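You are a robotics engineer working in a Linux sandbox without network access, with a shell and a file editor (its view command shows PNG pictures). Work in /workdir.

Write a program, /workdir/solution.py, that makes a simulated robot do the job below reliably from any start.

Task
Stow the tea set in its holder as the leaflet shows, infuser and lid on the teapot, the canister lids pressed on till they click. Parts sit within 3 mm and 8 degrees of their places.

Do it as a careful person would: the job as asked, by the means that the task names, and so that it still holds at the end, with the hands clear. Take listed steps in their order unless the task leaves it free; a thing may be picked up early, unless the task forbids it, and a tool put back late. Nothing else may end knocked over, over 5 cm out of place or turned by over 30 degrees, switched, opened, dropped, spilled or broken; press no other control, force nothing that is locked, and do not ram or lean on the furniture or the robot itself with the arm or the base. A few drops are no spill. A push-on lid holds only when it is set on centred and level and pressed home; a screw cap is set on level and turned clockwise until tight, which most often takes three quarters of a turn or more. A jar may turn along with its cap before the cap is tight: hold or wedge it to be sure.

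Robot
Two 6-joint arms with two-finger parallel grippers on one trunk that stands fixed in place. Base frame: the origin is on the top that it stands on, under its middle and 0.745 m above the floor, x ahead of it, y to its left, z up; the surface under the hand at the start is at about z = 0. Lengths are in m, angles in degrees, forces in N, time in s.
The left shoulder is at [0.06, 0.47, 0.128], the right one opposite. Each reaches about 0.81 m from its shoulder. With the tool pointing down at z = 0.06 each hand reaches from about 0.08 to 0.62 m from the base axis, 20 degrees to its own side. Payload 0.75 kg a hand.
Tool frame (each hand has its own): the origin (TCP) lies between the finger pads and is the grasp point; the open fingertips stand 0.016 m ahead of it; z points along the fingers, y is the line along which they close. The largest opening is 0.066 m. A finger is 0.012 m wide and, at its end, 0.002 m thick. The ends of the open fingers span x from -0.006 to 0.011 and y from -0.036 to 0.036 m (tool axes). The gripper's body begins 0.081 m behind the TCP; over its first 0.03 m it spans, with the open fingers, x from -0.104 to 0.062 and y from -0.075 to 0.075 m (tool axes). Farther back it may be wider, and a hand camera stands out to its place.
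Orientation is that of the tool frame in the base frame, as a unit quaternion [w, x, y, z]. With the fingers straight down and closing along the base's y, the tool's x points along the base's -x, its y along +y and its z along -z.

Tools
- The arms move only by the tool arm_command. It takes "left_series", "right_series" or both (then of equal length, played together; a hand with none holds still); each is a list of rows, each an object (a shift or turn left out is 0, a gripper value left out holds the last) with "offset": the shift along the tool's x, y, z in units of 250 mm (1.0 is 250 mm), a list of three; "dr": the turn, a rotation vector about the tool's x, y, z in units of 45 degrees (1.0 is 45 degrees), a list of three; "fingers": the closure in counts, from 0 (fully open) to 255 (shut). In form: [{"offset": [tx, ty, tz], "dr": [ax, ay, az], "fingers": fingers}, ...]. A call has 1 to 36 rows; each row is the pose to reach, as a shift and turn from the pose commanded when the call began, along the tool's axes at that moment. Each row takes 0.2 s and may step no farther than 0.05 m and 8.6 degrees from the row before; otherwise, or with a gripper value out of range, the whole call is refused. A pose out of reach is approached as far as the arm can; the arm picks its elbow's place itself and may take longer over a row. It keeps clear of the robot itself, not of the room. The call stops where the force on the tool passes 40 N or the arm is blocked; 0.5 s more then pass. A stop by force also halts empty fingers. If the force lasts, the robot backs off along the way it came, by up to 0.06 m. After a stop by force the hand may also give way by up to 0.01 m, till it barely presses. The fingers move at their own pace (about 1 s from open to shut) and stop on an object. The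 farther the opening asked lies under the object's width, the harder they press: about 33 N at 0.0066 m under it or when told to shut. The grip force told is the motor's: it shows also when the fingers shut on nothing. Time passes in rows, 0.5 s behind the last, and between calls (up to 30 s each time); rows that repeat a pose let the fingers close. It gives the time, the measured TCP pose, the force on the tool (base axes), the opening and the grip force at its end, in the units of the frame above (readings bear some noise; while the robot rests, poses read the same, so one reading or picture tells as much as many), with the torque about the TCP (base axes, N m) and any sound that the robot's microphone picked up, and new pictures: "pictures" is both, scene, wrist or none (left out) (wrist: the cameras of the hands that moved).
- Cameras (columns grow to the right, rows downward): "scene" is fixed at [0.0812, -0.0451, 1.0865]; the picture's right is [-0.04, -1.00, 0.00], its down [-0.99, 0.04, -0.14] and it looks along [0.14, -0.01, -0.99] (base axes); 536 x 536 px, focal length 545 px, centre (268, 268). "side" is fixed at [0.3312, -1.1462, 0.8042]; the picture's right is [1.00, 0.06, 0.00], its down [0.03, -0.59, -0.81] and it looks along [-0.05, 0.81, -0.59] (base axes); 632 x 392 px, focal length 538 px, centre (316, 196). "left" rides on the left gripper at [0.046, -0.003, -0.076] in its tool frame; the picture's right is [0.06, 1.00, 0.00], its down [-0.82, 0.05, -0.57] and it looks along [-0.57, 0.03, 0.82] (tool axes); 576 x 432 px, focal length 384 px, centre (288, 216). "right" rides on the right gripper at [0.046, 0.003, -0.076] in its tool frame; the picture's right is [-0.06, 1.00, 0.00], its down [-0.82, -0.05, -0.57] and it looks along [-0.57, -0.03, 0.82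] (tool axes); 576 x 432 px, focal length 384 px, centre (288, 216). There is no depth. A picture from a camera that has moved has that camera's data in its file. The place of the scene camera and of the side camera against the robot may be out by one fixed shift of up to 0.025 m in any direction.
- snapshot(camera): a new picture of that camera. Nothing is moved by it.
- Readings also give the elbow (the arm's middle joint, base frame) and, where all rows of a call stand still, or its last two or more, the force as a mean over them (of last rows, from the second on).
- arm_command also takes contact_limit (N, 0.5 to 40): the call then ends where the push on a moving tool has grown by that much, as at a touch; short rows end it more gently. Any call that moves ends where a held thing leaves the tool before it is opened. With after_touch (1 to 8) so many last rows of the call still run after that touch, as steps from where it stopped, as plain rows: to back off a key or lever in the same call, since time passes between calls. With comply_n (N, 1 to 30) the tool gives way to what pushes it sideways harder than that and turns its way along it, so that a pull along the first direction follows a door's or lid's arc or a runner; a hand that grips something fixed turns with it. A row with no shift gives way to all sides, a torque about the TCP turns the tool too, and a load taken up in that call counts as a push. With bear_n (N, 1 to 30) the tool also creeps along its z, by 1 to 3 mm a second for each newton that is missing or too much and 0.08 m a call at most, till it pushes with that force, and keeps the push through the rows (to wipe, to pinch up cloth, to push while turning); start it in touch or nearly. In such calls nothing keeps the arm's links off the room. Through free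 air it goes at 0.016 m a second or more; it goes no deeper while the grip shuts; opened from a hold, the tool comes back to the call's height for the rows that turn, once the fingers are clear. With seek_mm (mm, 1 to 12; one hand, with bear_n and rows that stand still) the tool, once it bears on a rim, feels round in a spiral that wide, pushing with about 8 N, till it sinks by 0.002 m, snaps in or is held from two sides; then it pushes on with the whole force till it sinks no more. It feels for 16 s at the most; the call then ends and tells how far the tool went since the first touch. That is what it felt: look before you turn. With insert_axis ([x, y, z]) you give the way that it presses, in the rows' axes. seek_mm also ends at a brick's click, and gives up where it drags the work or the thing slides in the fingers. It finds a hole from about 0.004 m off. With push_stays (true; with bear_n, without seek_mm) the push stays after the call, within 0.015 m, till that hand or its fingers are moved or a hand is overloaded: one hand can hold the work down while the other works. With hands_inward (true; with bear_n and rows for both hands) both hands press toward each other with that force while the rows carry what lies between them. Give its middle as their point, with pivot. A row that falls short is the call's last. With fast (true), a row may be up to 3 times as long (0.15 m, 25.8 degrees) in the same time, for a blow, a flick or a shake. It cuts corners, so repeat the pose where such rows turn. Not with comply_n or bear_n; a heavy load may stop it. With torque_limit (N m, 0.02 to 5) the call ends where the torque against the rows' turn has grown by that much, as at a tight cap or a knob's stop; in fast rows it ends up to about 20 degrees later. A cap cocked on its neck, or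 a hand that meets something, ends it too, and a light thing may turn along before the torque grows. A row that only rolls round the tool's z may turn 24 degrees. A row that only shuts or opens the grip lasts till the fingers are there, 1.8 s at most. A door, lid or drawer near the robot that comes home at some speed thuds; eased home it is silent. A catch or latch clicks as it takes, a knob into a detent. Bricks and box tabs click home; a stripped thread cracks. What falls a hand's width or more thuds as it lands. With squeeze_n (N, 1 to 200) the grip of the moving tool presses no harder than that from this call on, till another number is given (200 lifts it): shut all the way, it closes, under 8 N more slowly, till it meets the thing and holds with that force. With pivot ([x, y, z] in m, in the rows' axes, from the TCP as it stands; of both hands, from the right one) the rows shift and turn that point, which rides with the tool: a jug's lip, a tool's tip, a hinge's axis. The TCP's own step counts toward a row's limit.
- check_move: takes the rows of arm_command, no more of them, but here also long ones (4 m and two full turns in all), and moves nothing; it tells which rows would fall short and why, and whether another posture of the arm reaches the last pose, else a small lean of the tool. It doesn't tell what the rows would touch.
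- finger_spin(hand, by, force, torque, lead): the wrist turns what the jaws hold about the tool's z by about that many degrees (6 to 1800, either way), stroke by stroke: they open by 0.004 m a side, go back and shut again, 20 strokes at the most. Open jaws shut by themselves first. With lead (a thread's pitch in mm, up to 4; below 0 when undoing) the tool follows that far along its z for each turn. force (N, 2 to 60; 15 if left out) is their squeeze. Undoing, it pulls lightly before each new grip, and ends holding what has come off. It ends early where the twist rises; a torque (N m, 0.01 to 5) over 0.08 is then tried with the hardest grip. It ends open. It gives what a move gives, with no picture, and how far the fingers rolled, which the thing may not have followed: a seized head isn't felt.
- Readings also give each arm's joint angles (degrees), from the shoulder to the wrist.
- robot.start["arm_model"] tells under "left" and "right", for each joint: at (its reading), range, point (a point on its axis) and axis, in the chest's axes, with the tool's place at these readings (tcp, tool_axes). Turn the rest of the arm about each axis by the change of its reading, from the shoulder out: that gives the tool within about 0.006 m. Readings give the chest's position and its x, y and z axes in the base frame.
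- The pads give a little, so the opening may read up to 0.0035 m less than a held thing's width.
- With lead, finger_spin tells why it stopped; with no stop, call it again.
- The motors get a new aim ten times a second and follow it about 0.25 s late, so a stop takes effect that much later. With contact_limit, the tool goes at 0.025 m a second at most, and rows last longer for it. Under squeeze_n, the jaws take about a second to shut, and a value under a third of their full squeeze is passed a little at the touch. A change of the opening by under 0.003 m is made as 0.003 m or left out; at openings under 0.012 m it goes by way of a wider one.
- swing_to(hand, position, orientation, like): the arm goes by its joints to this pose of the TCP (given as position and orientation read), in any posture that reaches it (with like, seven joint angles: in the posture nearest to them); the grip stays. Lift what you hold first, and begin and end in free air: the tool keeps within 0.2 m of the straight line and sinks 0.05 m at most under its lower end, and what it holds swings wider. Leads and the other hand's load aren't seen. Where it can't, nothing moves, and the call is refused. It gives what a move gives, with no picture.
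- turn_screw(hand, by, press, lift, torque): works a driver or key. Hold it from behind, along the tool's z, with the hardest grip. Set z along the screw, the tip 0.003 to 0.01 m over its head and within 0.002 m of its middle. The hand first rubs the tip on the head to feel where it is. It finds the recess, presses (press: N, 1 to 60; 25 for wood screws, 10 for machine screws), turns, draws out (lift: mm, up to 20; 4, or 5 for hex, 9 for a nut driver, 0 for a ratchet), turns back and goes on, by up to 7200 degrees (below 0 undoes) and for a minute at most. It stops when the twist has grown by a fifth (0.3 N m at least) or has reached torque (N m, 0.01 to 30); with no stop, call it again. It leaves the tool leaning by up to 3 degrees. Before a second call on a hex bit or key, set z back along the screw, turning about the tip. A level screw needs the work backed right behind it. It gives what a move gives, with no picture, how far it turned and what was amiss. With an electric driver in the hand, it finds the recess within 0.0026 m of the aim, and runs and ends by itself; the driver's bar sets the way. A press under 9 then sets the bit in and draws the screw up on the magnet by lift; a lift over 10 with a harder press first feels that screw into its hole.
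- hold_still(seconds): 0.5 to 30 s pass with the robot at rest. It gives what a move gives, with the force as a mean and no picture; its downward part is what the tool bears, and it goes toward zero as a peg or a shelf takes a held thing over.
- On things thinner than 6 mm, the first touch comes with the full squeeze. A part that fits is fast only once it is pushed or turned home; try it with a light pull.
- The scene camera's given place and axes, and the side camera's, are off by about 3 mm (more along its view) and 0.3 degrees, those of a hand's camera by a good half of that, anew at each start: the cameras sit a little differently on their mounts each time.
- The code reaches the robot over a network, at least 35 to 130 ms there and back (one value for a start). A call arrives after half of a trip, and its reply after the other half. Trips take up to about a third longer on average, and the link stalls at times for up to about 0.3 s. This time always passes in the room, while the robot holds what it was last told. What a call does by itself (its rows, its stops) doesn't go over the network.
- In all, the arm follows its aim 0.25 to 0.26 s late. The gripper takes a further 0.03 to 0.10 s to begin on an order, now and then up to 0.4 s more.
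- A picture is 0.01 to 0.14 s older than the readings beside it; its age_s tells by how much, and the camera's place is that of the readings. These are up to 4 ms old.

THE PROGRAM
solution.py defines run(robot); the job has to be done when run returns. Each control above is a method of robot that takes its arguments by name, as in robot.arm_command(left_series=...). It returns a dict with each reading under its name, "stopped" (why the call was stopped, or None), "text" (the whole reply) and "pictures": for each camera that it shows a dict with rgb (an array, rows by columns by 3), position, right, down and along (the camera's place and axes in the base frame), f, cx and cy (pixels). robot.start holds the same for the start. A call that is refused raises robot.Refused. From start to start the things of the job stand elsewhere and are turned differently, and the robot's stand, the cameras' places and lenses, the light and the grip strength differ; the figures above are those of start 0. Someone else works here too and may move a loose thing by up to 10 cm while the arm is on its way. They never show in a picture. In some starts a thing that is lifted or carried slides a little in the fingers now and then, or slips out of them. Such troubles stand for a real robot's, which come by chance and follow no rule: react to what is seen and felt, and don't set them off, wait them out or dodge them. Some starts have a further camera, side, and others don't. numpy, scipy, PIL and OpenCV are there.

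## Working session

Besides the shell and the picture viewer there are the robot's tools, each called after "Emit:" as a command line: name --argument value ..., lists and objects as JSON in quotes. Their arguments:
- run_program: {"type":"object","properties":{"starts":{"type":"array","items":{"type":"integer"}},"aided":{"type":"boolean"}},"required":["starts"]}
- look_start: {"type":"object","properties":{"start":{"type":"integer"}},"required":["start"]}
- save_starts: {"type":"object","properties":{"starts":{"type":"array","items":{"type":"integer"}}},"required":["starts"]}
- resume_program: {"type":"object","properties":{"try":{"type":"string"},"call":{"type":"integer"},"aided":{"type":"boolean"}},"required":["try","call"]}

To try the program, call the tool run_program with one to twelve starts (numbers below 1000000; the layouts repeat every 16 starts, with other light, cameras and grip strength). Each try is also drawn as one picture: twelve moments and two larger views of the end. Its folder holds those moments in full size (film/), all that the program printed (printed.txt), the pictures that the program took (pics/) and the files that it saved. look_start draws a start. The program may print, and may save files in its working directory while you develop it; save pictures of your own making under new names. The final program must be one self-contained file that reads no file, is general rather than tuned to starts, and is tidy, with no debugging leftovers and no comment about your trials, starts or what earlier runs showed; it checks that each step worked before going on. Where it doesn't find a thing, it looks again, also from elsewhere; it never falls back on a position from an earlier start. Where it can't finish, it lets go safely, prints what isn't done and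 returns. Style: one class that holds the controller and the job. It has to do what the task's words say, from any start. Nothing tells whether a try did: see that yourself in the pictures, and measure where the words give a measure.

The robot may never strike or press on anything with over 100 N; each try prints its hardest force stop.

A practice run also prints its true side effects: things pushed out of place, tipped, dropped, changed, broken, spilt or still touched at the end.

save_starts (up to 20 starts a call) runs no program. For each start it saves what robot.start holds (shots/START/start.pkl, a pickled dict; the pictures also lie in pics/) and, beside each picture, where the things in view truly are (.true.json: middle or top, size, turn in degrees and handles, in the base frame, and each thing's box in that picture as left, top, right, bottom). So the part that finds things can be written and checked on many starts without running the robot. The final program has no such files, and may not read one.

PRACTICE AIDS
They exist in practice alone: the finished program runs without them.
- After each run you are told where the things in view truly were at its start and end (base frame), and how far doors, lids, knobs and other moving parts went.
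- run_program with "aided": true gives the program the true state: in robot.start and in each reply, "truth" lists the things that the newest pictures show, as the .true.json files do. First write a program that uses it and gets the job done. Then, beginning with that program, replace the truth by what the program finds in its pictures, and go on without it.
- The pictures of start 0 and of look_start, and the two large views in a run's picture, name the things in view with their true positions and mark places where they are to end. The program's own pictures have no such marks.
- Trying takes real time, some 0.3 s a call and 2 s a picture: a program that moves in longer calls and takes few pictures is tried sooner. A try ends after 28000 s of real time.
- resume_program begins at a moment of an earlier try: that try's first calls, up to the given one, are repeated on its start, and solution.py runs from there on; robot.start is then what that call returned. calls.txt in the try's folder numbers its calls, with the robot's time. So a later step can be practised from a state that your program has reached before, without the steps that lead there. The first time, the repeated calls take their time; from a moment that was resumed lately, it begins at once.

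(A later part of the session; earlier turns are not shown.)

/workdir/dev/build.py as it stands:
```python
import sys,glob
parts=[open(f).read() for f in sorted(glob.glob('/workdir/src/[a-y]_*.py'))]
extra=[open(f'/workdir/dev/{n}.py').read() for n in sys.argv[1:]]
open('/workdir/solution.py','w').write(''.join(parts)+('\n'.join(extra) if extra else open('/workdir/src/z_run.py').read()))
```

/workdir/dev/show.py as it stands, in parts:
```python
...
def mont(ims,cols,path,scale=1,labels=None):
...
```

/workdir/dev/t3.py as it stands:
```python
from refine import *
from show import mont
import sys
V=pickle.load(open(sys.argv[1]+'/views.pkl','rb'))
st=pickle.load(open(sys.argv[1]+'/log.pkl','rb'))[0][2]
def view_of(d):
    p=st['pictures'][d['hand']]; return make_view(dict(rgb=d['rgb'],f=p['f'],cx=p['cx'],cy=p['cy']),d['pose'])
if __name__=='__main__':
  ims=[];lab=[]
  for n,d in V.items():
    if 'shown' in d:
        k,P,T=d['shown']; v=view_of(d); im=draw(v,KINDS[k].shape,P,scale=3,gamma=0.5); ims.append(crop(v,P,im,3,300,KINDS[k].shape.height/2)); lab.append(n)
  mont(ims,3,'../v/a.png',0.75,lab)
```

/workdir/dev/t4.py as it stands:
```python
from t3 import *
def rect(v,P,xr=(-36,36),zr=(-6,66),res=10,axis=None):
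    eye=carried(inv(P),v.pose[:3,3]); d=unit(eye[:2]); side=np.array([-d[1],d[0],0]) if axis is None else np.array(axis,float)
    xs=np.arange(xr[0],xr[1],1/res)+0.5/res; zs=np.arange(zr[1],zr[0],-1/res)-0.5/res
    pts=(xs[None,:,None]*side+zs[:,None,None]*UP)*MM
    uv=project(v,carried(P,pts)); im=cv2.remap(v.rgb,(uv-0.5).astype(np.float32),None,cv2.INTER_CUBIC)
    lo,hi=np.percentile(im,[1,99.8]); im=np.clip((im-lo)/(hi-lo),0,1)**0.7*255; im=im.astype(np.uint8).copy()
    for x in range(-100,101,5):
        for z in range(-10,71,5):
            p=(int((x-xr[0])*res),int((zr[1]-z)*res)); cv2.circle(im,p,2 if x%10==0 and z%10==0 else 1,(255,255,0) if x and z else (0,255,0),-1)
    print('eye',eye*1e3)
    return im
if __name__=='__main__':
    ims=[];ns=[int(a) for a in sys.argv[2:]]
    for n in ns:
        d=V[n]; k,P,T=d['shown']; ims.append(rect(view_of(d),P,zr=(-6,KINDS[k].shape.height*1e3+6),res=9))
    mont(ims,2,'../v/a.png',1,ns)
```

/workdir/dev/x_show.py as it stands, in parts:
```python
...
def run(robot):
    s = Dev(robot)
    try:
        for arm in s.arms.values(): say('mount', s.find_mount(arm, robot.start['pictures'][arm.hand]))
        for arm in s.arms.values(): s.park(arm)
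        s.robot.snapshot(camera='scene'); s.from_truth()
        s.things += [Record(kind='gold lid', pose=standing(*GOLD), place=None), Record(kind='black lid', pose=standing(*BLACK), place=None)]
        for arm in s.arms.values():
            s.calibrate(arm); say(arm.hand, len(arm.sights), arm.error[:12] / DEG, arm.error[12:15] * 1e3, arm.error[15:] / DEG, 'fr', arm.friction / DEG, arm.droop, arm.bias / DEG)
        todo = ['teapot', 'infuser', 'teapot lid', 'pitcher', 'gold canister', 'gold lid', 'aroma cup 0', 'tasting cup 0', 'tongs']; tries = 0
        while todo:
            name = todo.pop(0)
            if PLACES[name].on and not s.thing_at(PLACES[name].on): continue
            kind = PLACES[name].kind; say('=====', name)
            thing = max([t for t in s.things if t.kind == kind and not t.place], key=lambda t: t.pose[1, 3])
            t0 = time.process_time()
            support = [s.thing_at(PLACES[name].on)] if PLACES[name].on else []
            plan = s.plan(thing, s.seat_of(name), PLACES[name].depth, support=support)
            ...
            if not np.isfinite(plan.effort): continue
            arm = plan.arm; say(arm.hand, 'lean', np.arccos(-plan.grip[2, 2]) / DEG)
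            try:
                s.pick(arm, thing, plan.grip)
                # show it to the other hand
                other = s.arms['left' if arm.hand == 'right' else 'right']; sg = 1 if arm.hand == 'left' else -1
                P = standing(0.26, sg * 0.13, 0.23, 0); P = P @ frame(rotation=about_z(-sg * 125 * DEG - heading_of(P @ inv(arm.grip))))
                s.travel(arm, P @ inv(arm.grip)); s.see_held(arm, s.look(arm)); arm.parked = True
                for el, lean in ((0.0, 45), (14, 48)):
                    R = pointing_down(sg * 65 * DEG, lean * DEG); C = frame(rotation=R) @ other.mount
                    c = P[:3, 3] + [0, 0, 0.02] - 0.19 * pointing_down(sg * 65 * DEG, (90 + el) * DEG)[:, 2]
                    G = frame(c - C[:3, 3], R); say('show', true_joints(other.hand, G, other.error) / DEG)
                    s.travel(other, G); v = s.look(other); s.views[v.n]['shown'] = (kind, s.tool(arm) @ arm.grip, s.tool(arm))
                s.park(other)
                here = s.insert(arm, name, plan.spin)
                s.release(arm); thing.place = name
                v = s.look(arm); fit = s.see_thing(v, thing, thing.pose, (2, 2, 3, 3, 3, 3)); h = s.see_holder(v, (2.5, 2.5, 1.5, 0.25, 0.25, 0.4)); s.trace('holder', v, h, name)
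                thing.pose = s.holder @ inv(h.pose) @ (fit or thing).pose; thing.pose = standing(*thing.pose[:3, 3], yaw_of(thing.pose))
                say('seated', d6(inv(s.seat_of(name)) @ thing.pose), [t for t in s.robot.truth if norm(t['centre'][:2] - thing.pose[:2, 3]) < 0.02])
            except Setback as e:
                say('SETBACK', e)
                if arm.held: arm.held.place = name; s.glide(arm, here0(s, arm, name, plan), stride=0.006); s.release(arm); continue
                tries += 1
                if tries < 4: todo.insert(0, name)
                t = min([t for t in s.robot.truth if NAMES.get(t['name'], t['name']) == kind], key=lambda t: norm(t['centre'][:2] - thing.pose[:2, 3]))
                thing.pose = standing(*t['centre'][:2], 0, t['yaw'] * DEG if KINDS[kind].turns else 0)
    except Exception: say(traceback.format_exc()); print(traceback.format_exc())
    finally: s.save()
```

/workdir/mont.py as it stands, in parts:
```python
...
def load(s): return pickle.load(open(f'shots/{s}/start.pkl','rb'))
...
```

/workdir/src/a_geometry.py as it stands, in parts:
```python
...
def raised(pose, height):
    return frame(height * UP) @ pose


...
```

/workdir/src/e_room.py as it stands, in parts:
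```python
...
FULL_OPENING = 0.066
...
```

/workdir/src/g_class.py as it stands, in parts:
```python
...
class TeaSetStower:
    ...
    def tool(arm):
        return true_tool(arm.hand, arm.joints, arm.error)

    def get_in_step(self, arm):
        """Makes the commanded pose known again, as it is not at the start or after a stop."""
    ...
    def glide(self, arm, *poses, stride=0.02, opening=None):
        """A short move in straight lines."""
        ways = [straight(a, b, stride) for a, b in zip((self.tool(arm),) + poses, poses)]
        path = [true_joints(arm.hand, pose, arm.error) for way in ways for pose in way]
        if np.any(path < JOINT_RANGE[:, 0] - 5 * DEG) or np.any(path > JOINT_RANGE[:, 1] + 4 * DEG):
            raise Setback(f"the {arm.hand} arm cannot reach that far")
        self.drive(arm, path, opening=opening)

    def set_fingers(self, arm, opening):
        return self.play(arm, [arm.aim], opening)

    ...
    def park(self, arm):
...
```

View /workdir/v/a.png

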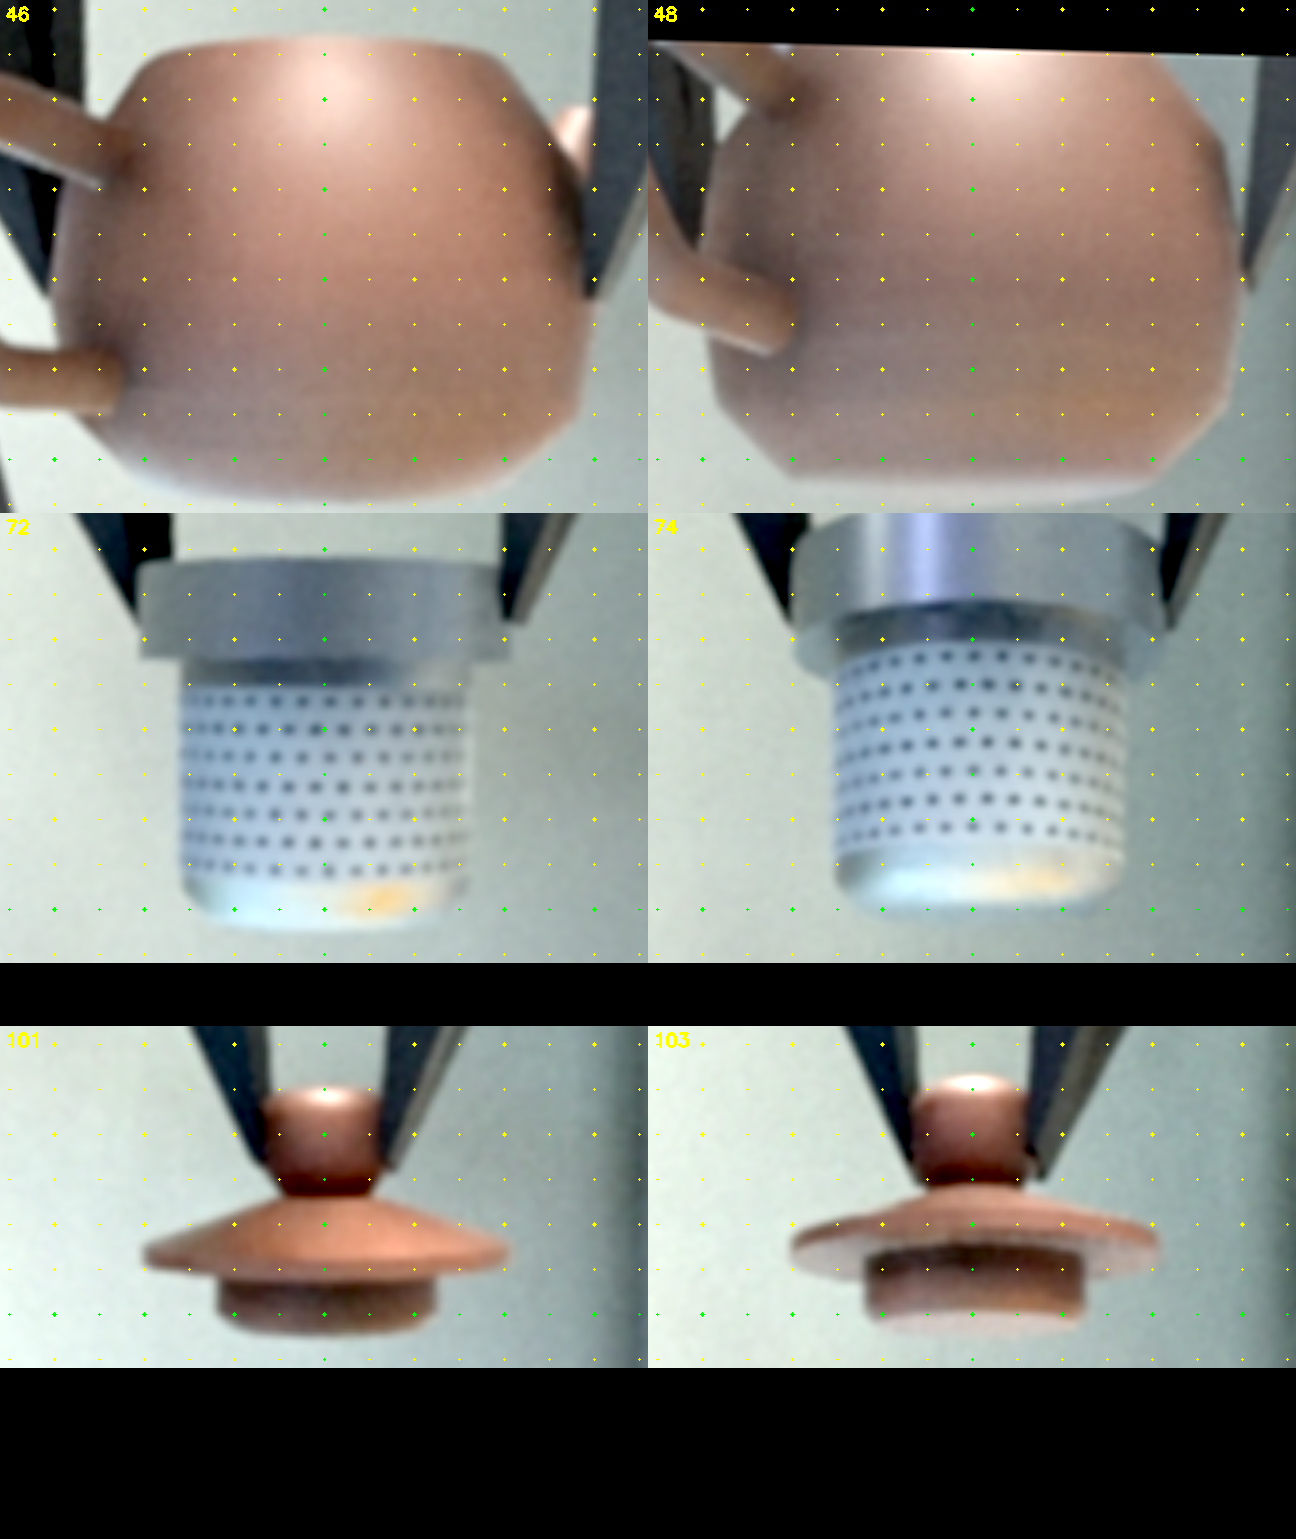

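```bash
cd /workdir; python - <<'E'
p='dev/x_show.py'; s=open(p).read()
s=s.replace("todo = ['teapot', 'infuser', 'teapot lid', 'pitcher',","todo = ['pitcher',")
s=s.replace("                if arm.held: arm.held.place","""                if 'left the tool' in str(e):
                    arm.held = None; s.get_in_step(arm); s.set_fingers(arm, FULL_OPENING); s.glide(arm, raised(s.tool(arm), 0.05)); s.park(arm); s.robot.snapshot(camera='scene')
                if arm.held: arm.held.place""")
s=s.replace("((0.0, 45), (14, 48))","((0.0, 45), (-14, 42))")
open(p,'w').write(s)
E
python dev/build.py devcls x_show
```

```text
(no output)
```

Emit:
run_program --starts '[13]' --aided true

```text
start 13: the program ran to its end; ended at 370 s after 219 calls; force stops 0; side effects: none; picture: runs/015_start13/film.png
truly, at the start (base frame, m): tea set holder middle [0.357, 0.012, 0.015], turned -95.0 degrees; tasting cup middle [0.324, 0.378, 0.018], turned 160.0 degrees; aroma cup middle [0.084, 0.083, 0.025], turned 45.0 degrees; tasting cup middle [0.064, 0.306, 0.018], turned -174.0 degrees; aroma cup middle [0.099, -0.154, 0.025], turned -17.0 degrees; tasting cup middle [0.332, -0.229, 0.018], turned -71.0 degrees; aroma cup middle [0.469, -0.211, 0.025], turned -177.0 degrees; tasting cup middle [0.16, -0.071, 0.018], turned 16.0 degrees; aroma cup middle [0.186, -0.362, 0.025], turned 108.0 degrees; clay teapot middle [0.433, 0.27, 0.023], turned -108.0 degrees; tea infuser middle [0.339, 0.287, 0.019], turned -93.0 degrees; teapot lid middle [0.223, 0.394, 0.013], turned 24.0 degrees; tea pitcher middle [0.162, 0.032, 0.03], turned -163.0 degrees; black tea canister middle [0.128, -0.275, 0.03], turned -103.0 degrees; gold tea canister middle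 [0.532, -0.273, 0.03], turned 169.0 degrees; pair of tea tongs middle [0.154, 0.201, 0.008], turned 113.0 degrees
truly, at the end (base frame, m): tea set holder middle [0.357, 0.012, 0.015], turned -95.0 degrees; tasting cup middle [0.318, 0.126, 0.034], turned 141.0 degrees; aroma cup middle [0.378, 0.121, 0.037], turned 86.0 degrees; tasting cup middle [0.064, 0.306, 0.018], turned -174.0 degrees; aroma cup middle [0.099, -0.154, 0.025], turned -17.0 degrees; tasting cup middle [0.332, -0.229, 0.018], turned -71.0 degrees; aroma cup middle [0.469, -0.211, 0.025], turned -177.0 degrees; tasting cup middle [0.16, -0.071, 0.018], turned 16.0 degrees; aroma cup middle [0.186, -0.362, 0.025], turned 108.0 degrees; clay teapot middle [0.433, 0.27, 0.023], turned -108.0 degrees; tea infuser middle [0.339, 0.287, 0.019], turned -93.0 degrees; teapot lid middle [0.223, 0.394, 0.013], turned 24.0 degrees; tea pitcher middle [0.429, -0.046, 0.042], turned -96.0 degrees; black tea canister middle [0.128, -0.275, 0.03], turned -103.0 degrees; gold tea canister middle [0.415, -0.127, 0.051], turned 126.0 degrees; pair of tea tongs middle [0.262, 0.018, 0.032], turned -95.0 degrees
```

```bash
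cd /workdir; grep -v "^show\|^plan" runs/015_start13/dbg.txt | cut -c1-170 | tail -n +5 | head -190
```

```text
===== pitcher
right lean 0.0
  36   68.3 thing sup 0.46 n 118 [-0.4  -0.76 -3.44  0.06 -0.11  0.16] tilt 0.1
  38   70.7 thing sup 0.44 n 120 [-1.35 -0.3  -1.16  0.06 -0.07 -0.04] tilt 0.2
  38   70.7 steer [-1.04  2.91  2.74  0.    0.    0.  ]
  39   71.9 steer [-1.88 -0.13  1.39  0.    0.    0.  ]
  41   75.9 gripped pitcher w 45.9 [-1.   -0.7   0.07 -0.33  0.28  0.35]
  44   82.1 thing sup 0.47 n 86 [-0.47  0.42  1.91 -0.36  0.04  1.38] tilt 0.5
  51   97.0 thing sup 0.37 n 88 [-0.38 -1.01 -1.03 -0.89 -0.65 -0.33] tilt 0.8
  51   97.0 holder sup 0.92 n 201 [ 0.14  0.   -0.02 -0.08 -0.01 -0.04] doubt [0.23 0.15 0.3 ]
  53   99.2 thing sup 0.40 n 84 [-0.22  0.48  0.1   1.44 -0.19 -0.09] tilt 1.3
  53   99.2 holder sup 0.84 n 181 [ 0.24  0.22 -0.31 -0.09 -0.05 -0.05] doubt [0.23 0.28 0.38]
  53   99.2 steer [-1.02  0.08 21.94  0.    0.    0.  ]
  54  101.3 lowered to 15.0 [ 1.83 -1.71 15.24  0.84 -0.94 -0.13] F [-3.4, -3.3, -1.1] w 45.9
  55  103.5 lowered to -6.0 [-2.26  0.56  0.56  1.02 -0.51 -0.09] F [-0.4, 0.3, 9.4] w 45.9
  59  110.1 thing sup 0.47 n 118 [ 1.47  0.92 -3.06 -0.08  0.51  0.24] tilt 1.0
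  59  110.1 holder sup 0.98 n 332 [ 0.18  0.2  -0.29 -0.05 -0.03 -0.07] doubt [0.28 0.23 0.26]
seated [-0.78  1.59 -2.5   0.    0.    0.17] [{'name': 'tea pitcher', 'centre': [0.429, -0.046, 0.042], 'size': [0.049, 0.049, 0.06], 'yaw': -96.0, 'tilt': 0, 'foot_top_z
===== gold canister
right lean 18.000000000000007
  61  113.6 thing sup 0.48 n 179 [-2.1   0.8  -3.06 -0.15 -0.02  0.  ] tilt 0.1
  63  115.7 thing sup 0.48 n 177 [-0.3  -0.21  0.33 -0.11  0.08  0.  ] tilt 0.3
  63  115.7 steer [0.93 0.73 0.95 0.   0.   0.  ]
  65  119.9 gripped gold canister w 41.4 [-0.26  1.52  1.38  0.01  0.02  0.37]
  68  126.6 thing sup 0.55 n 129 [ 0.18 -2.11 -0.22 -0.53 -0.29  0.  ] tilt 0.5
  75  142.4 thing sup 0.50 n 127 [-0.91 -1.35  0.25 -1.04  0.82 -0.  ] tilt 1.4
  75  142.4 holder None
SETBACK the holder is not where it was
===== gold lid
right lean 0.0
  81  152.8 thing sup 0.83 n 79 [-2.73  3.22  4.74  0.05 -0.06  0.  ] tilt 0.1
  83  154.8 thing sup 0.71 n 79 [-1.1  -1.13  1.65  0.02 -0.04  0.  ] tilt 0.1
  83  154.8 steer [ 1.78 -2.25 -1.62  0.    0.    0.  ]
  84  156.1 steer [ 0.86  0.74 -2.91  0.    0.    0.  ]
  86  159.7 gripped gold lid w 44.0 [-0.24 -0.23 -0.19  0.43 -0.03 -0.1 ]
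  89  165.5 thing sup 0.90 n 66 [-0.4  -0.18  0.26 -0.43  0.32 -0.  ] tilt 0.5
  96  181.4 thing sup 0.82 n 66 [-0.17 -0.06 -0.08 -0.14  0.44 -0.  ] tilt 0.5
  96  181.4 holder sup 0.98 n 36 [ 0.11  0.06 -0.18 -0.02  0.    0.03] doubt [0.56 0.46 0.65]
  98  183.6 thing sup 0.74 n 66 [ 0.01 -0.03  0.14 -0.06 -0.19  0.  ] tilt 0.2
  98  183.6 holder sup 0.98 n 31 [ 0.06  0.09  0.04 -0.    0.01  0.  ] doubt [0.52 0.41 0.61]
  98  183.6 steer [ 0.06 -1.62 15.35  0.    0.    0.  ]
  99  184.9 steer [ 0.32  0.58 14.76  0.    0.    0.  ]
 100  186.0 steer [ 0.17  0.71 13.77  0.    0.    0.  ]
 101  187.1 steer [-0.11 -0.02 12.27  0.    0.    0.  ]
 102  188.9 lowered to 2.0 [ 0.84  0.58  7.06  0.52 -0.42 -0.67] F [0.5, 0.5, 5.3] w 44.0
 104  190.2 thing sup 0.69 n 66 [-0.53 -0.52 -0.44 -2.91  1.08 -0.  ] tilt 3.0
 104  190.2 holder sup 0.98 n 33 [ 0.23  0.23  0.04  0.01 -0.    0.03] doubt [0.55 0.45 0.64]
 106  191.7 thing sup 0.67 n 65 [-0.15 -0.12  0.32 -1.52  1.47 -0.  ] tilt 2.4
 106  191.7 holder sup 0.98 n 32 [ 0.19 -0.07 -0.33 -0.01  0.    0.03] doubt [0.54 0.4  0.56]
 106  191.7 steer [ 0.31  1.55 12.96  0.    0.    0.  ]
 107  192.9 steer [ 0.43 -0.5  13.04  0.    0.    0.  ]
 108  194.0 steer [ 0.29 -0.65 13.14  0.    0.    0.  ]
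 109  195.0 steer [ 0.11  0.4  12.95  0.    0.    0.  ]
 110  196.1 steer [-0.03  0.4  12.95  0.    0.    0.  ]
 111  197.1 steer [-0.17  0.26 12.95  0.    0.    0.  ]
 112  199.0 lowered to 2.0 [ 0.64  0.65  6.34 -1.44  1.08  0.62] F [1.3, 0.7, 5.4] w 44.0
 114  200.8 thing sup 0.71 n 64 [-0.46 -0.4   0.01 -1.82  2.49 -0.  ] tilt 5.4
 114  200.8 holder sup 0.98 n 33 [ 0.37  0.05 -0.11 -0.    0.   -0.01] doubt [0.63 0.44 0.62]
 116  202.3 thing sup 0.84 n 62 [-0.4  -0.3   0.65 -0.48  2.81  0.  ] tilt 3.2
 116  202.3 holder sup 0.98 n 21 [ 0.07 -0.3   0.    0.01  0.01 -0.05] doubt [0.59 0.51 0.57]
 116  202.3 steer [ 0.91 -2.26 15.01  0.    0.    0.  ]
 117  203.6 steer [ 1.38  0.62 15.5   0.    0.    0.  ]
 118  204.7 steer [ 1.11  1.08 15.61  0.    0.    0.  ]
 119  205.7 steer [ 0.82  0.62 15.7   0.    0.    0.  ]
 120  206.8 steer [ 0.74  0.69 15.8   0.    0.    0.  ]
 121  207.8 steer [ 0.4  -1.86 15.87  0.    0.    0.  ]
 122  208.9 steer [-0.21  1.19 15.91  0.    0.    0.  ]
 124  212.0 lowered to 2.0 [ 1.35  1.18  7.69 -0.25  2.46 -0.43] F [-0.5, -0.5, 4.7] w 44.0
 126  213.3 thing sup 0.83 n 61 [-0.31 -0.28  0.06 -1.69  2.13 -0.  ] tilt 5.5
 126  213.3 holder sup 0.98 n 22 [ 0.14 -0.07 -0.03  0.   -0.    0.02] doubt [0.6  0.51 0.59]
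 128  214.8 thing sup 0.88 n 61 [-0.09 -0.08  0.08 -0.28  0.03 -0.  ] tilt 0.3
 128  214.8 holder None
SETBACK the holder is not where it was
===== aroma cup 0
left lean 10.000000000000012
 135  229.4 thing sup 0.62 n 130 [ 0.59  2.17  1.63  0.01  0.26 -0.  ] tilt 0.3
 137  231.5 thing sup 0.60 n 129 [-0.22  0.09 -0.14  0.13  0.22 -0.  ] tilt 0.5
 137  231.5 steer [-0.06  2.92 -0.96  0.    0.    0.  ]
 138  232.7 steer [-0.92  1.88 -2.41  0.    0.    0.  ]
 139  233.8 steer [-0.47  0.26 -2.46  0.    0.    0.  ]
 141  237.1 gripped aroma cup w 30.3 [ 0.02  0.62  0.01  0.05 -0.04 -0.22]
 144  242.0 thing sup 0.59 n 95 [-0.3   1.27 -0.17  1.47  0.37  0.  ] tilt 1.6
 151  257.8 thing sup 0.67 n 97 [ 0.09 -0.24  0.31 -0.44 -0.14  0.  ] tilt 0.2
 151  257.8 holder sup 0.99 n 139 [ 0.05  0.17 -0.43 -0.04 -0.04  0.1 ] doubt [0.23 0.24 0.23]
 153  259.8 thing sup 0.78 n 97 [-0.11  0.48  0.25  0.33  0.2  -0.  ] tilt 0.3
 153  259.8 holder sup 0.99 n 134 [ 0.01 -0.15 -0.26  0.   -0.01  0.14] doubt [0.21 0.23 0.22]
 153  259.8 steer [-0.5   1.04 28.    0.    0.    0.  ]
 154  261.1 steer [-0.81  0.45 26.33  0.    0.    0.  ]
 155  262.1 steer [-2.17 -0.68 24.58  0.    0.    0.  ]
 156  263.2 steer [-2.57 -1.05 24.42  0.    0.    0.  ]
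 157  264.3 steer [-2.55 -0.3  24.28  0.    0.    0.  ]
 158  266.1 lowered to 15.0 [ 0.34  0.76 16.22  0.76  0.37  0.47] F [-1.4, 1.5, 1.0] w 30.3
 159  268.4 lowered to -6.0 [ 0.49 -1.42  5.38  0.14  0.31  0.5 ] F [-7.9, 7.0, 17.8] w 30.3
 163  273.1 thing sup 0.79 n 129 [ 0.17  1.92  0.43  0.71 -0.18 -0.  ] tilt 0.9
 163  273.1 holder sup 0.99 n 179 [ 0.35  0.17 -0.4  -0.02 -0.12  0.01] doubt [0.32 0.33 0.26]
seated [-0.23  0.48  5.96  0.    0.   45.63] [{'name': 'aroma cup', 'centre': [0.378, 0.121, 0.037], 'size': [0.033, 0.033, 0.05], 'yaw': 86.0, 'tilt': 0, 'foot_top_z': [
===== tasting cup 0
left lean 0.0
 165  276.5 thing sup 0.69 n 131 [ 3.07  0.29  0.19  0.03  0.09 -0.  ] tilt 0.1
 167  278.8 thing sup 0.64 n 131 [ 0.42 -0.19 -0.06  0.07  0.18 -0.  ] tilt 0.3
 167  278.8 steer [-1.77 -0.26 -1.47  0.    0.    0.  ]
 169  282.7 gripped tasting cup w 47.0 [ 1.12  1.11  1.    0.1   0.3  -0.41]
 172  289.3 thing sup 0.83 n 109 [-0.87  0.13  0.    0.14  1.25 -0.  ] tilt 1.1
 179  305.3 thing sup 0.86 n 109 [-0.28  0.02  0.03  0.04  0.38 -0.  ] tilt 0.5
 179  305.3 holder sup 0.95 n 194 [ 0.13  0.02 -0.23 -0.   -0.07 -0.02] doubt [0.16 0.21 0.26]
 181  307.4 thing sup 0.86 n 109 [ 0.04  0.    0.08 -0.01 -0.1   0.  ] tilt 0.2
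 181  307.4 holder sup 0.95 n 180 [ 0.08 -0.29 -0.13  0.08  0.05 -0.05] doubt [0.14 0.18 0.24]
 181  307.4 steer [-0.92  1.4  25.51  0.    0.    0.  ]
 182  308.7 steer [-1.37 -0.28 24.37  0.    0.    0.  ]
 183  310.6 lowered to 13.0 [ 0.04 -0.24 12.93 -0.33  0.37  0.39] F [-0.1, 0.0, 0.9] w 47.0
 184  312.9 lowered to -6.0 [ 1.68 -1.11  5.75 -0.75 -0.34  0.82] F [-5.0, 6.1, 19.4] w 47.0
 188  317.8 thing sup 0.83 n 131 [-1.27  0.23  1.37  0.08  1.54  0.  ] tilt 1.4
 188  317.8 holder sup 0.97 n 236 [ 0.05 -0.24 -0.19 -0.02  0.02  0.03] doubt [0.22 0.24 0.27]
seated [  0.19  -1.01   7.18   0.     0.   -14.27] [{'name': 'tasting cup', 'centre': [0.318, 0.126, 0.034], 'size': [0.049, 0.049, 0.036], 'yaw': 141.0, 'tilt': 0, 'foot
===== tongs
left lean 0.0
 190  320.7 thing sup 0.71 n 192 [-7.05 -1.83  1.11  0.    0.04 -1.04] tilt 0.0
 192  323.4 thing sup 0.53 n 137 [ 0.22 -0.19  0.02  0.    0.06  0.04] tilt 0.1
 192  323.4 steer [ 1.78  3.02 -1.03  0.    0.    0.  ]
 193  324.7 steer [ 2.52  1.57 -1.14  0.    0.    0.  ]
 194  325.8 steer [ 2.84  1.57 -1.04  0.    0.    0.  ]
 195  326.8 steer [ 3.67 -0.27 -0.98  0.    0.    0.  ]
 197  329.9 gripped tongs w 13.7 [ 2.03 -2.19  0.22 -0.09  0.4   0.64]
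 200  335.1 thing sup 0.57 n 131 [ 2.65  0.08 -2.39 -0.22 -2.83  0.15] tilt 3.2
 207  354.4 thing sup 0.50 n 131 [ 0.14 -0.24 -0.6  -0.12  0.62 -0.45] tilt 0.5
 207  354.4 holder sup 0.92 n 62 [-0.18 -0.17  0.03  0.05  0.06  0.01] doubt [0.22 0.23 0.45]
 209  356.5 thing sup 0.55 n 130 [-0.31  0.25  0.64  0.27 -0.86  0.14] tilt 0.6
 209  356.5 holder sup 0.79 n 49 [-0.24 -0.11  0.35  0.06  0.    0.01] doubt [0.22 0.18 0.37]
 209  356.5 steer [-1.77  3.42 12.01  0.    0.    0.  ]
 210  357.8 steer [-2.44  2.95 10.44  0.    0.    0.  ]
 211  358.8 steer [-3.05  1.01  8.93  0.    0.    0.  ]
 212  359.9 steer [-2.73 -1.01  8.72  0.    0.    0.  ]
 213  361.0 steer [-2.78  0.32  7.95  0.    0.    0.  ]
 214  362.8 lowered to 0.0 [-3.96  0.91  2.78 -1.12 -0.47  1.52] F [-4.4, 10.2, 3.9] w 13.7
 215  364.7 lowered to -6.0 [-3.86  1.22  2.58 -1.12 -0.31  1.51] F [-5.9, 16.1, 13.3] w 13.7
 219  370.1 thing sup 0.64 n 192 [ 0.3  -0.35 -0.4   0.29  0.01 -1.83] tilt 0.9
 219  370.1 holder sup 0.94 n 162 [-0.45 -0.15  0.17  0.06  0.07 -0.01] doubt [0.43 0.29 0.41]
seated [-3.58  1.08  2.37  0.    0.   -0.3 ] [{'name': 'pair of tea tongs', 'centre': [0.262, 0.018, 0.032], 'size': [0.14, 0.022, 0.016], 'yaw': -95.0, 'tilt': 0, 'foot_
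```

```bash
cd /workdir/dev; python - <<'E'
import pickle
V=pickle.load(open('../runs/015_start13/views.pkl','rb'))
print([(n,d['shown'][0]) for n,d in V.items() if 'shown' in d])
E
python t4.py ../runs/015_start13 46 48 70 72 91 93; cp ../v/a.png ../v/b.png; python t4.py ../runs/015_start13 146 148 174 176
```

```text
[(46, 'pitcher'), (48, 'pitcher'), (70, 'gold canister'), (72, 'gold canister'), (91, 'gold lid'), (93, 'gold lid'), (146, 'aroma cup'), (148, 'aroma cup'), (174, 'tasting cup'), (176, 'tasting cup'), (202, 'tongs'), (204, 'tongs')]
eye [-190.73    8.91   16.3 ]
eye [-185.11   13.08   44.13]
eye [ 74.08 175.94  21.41]
eye [ 78.7  166.96  66.43]
eye [166.69  88.36  23.2 ]
eye [148.03 105.93  65.88]
eye [  32.61 -188.11   25.99]
eye [  27.9  -188.46   59.39]
eye [183.87  10.09  25.46]
eye [174.19  13.32  65.13]
```

View /workdir/v/b.png

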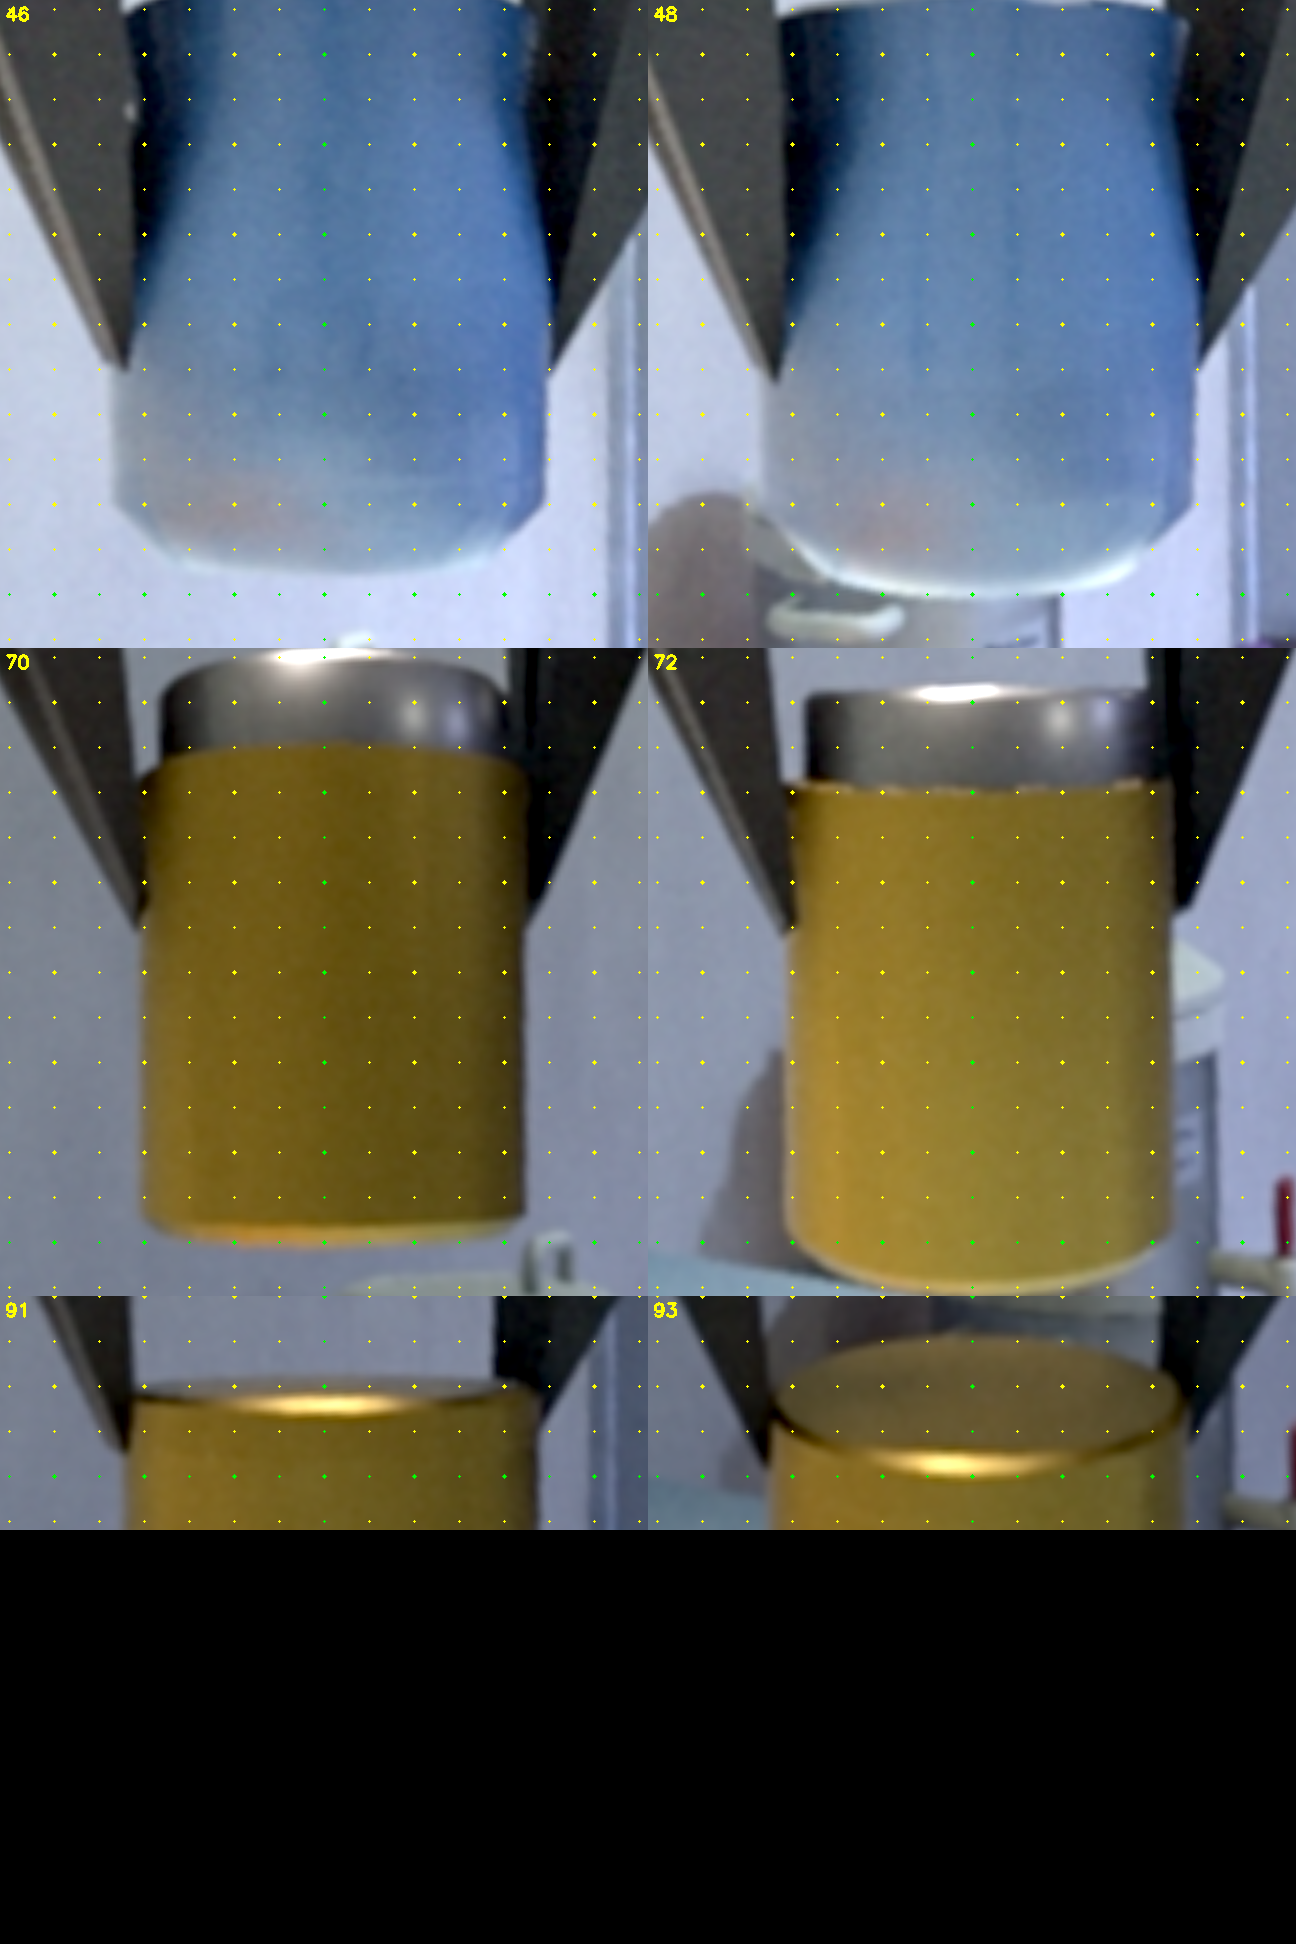

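View /workdir/v/a.png

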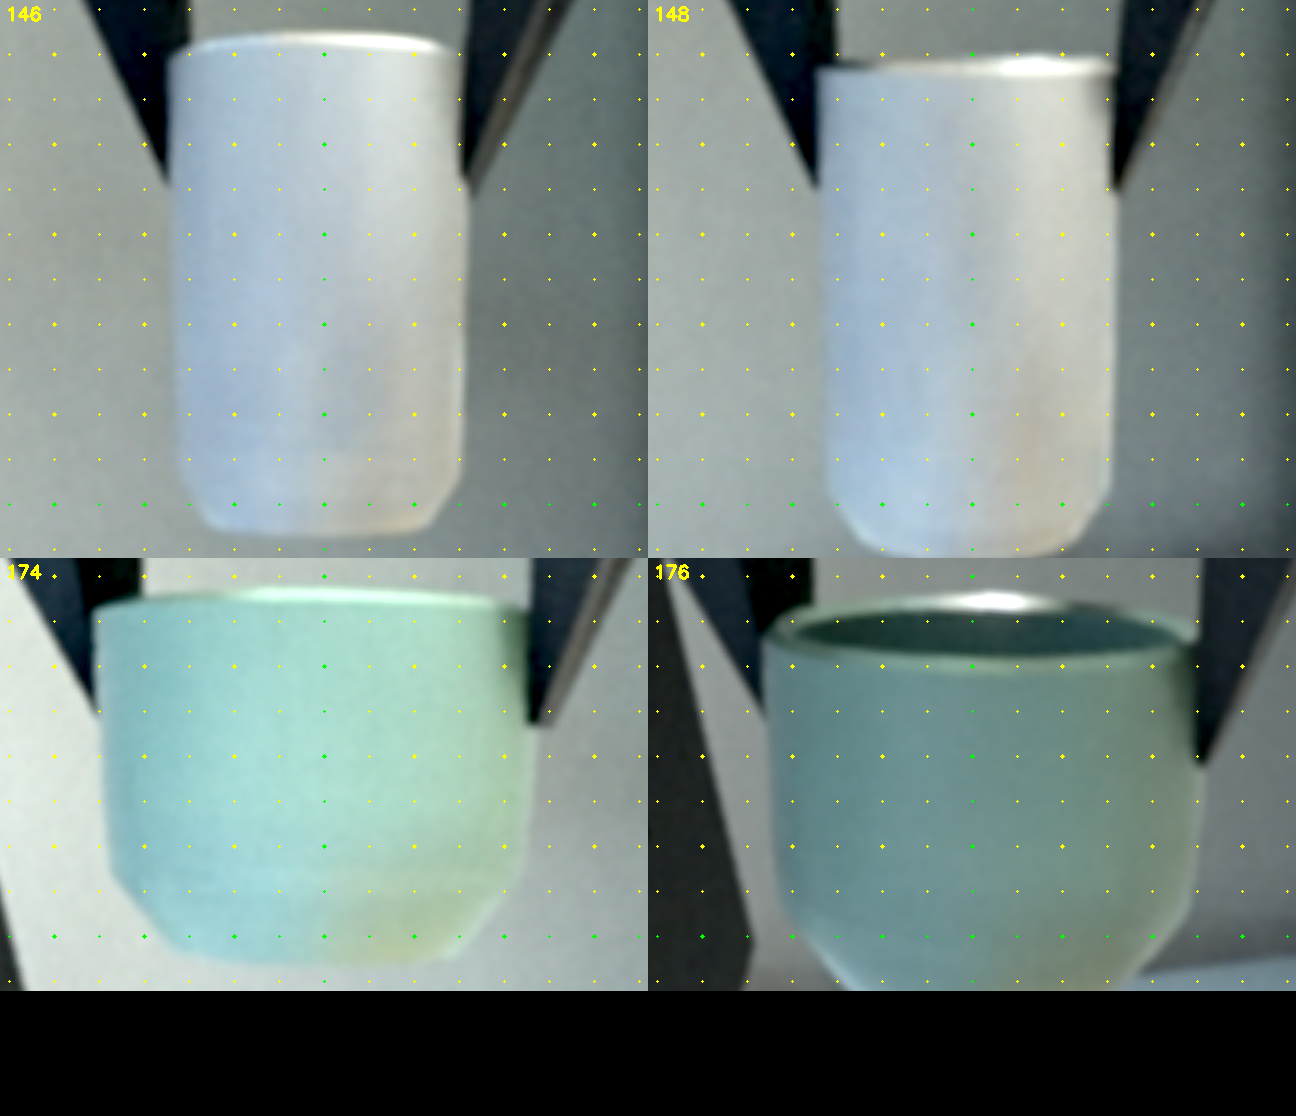

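```bash
cd /workdir/dev; cat > t5.py <<'E'
from t4 import *
ims=[]
for n in (91,93):
    d=V[n]; k,P,T=d['shown']; ims.append(rect(view_of(d),P,zr=(-16,20),res=9))
for n in (202,204,190,192,200,209):
    d=V[n]; ims.append(np.clip((d['rgb']/255.)**0.6*280,0,255).astype(np.uint8))
mont(ims,2,'../v/a.png',1,[91,93,202,204,190,192,200,209])
E
python t5.py ../runs/015_start13
```

```text
eye [166.69  88.36  23.2 ]
eye [148.03 105.93  65.88]
```

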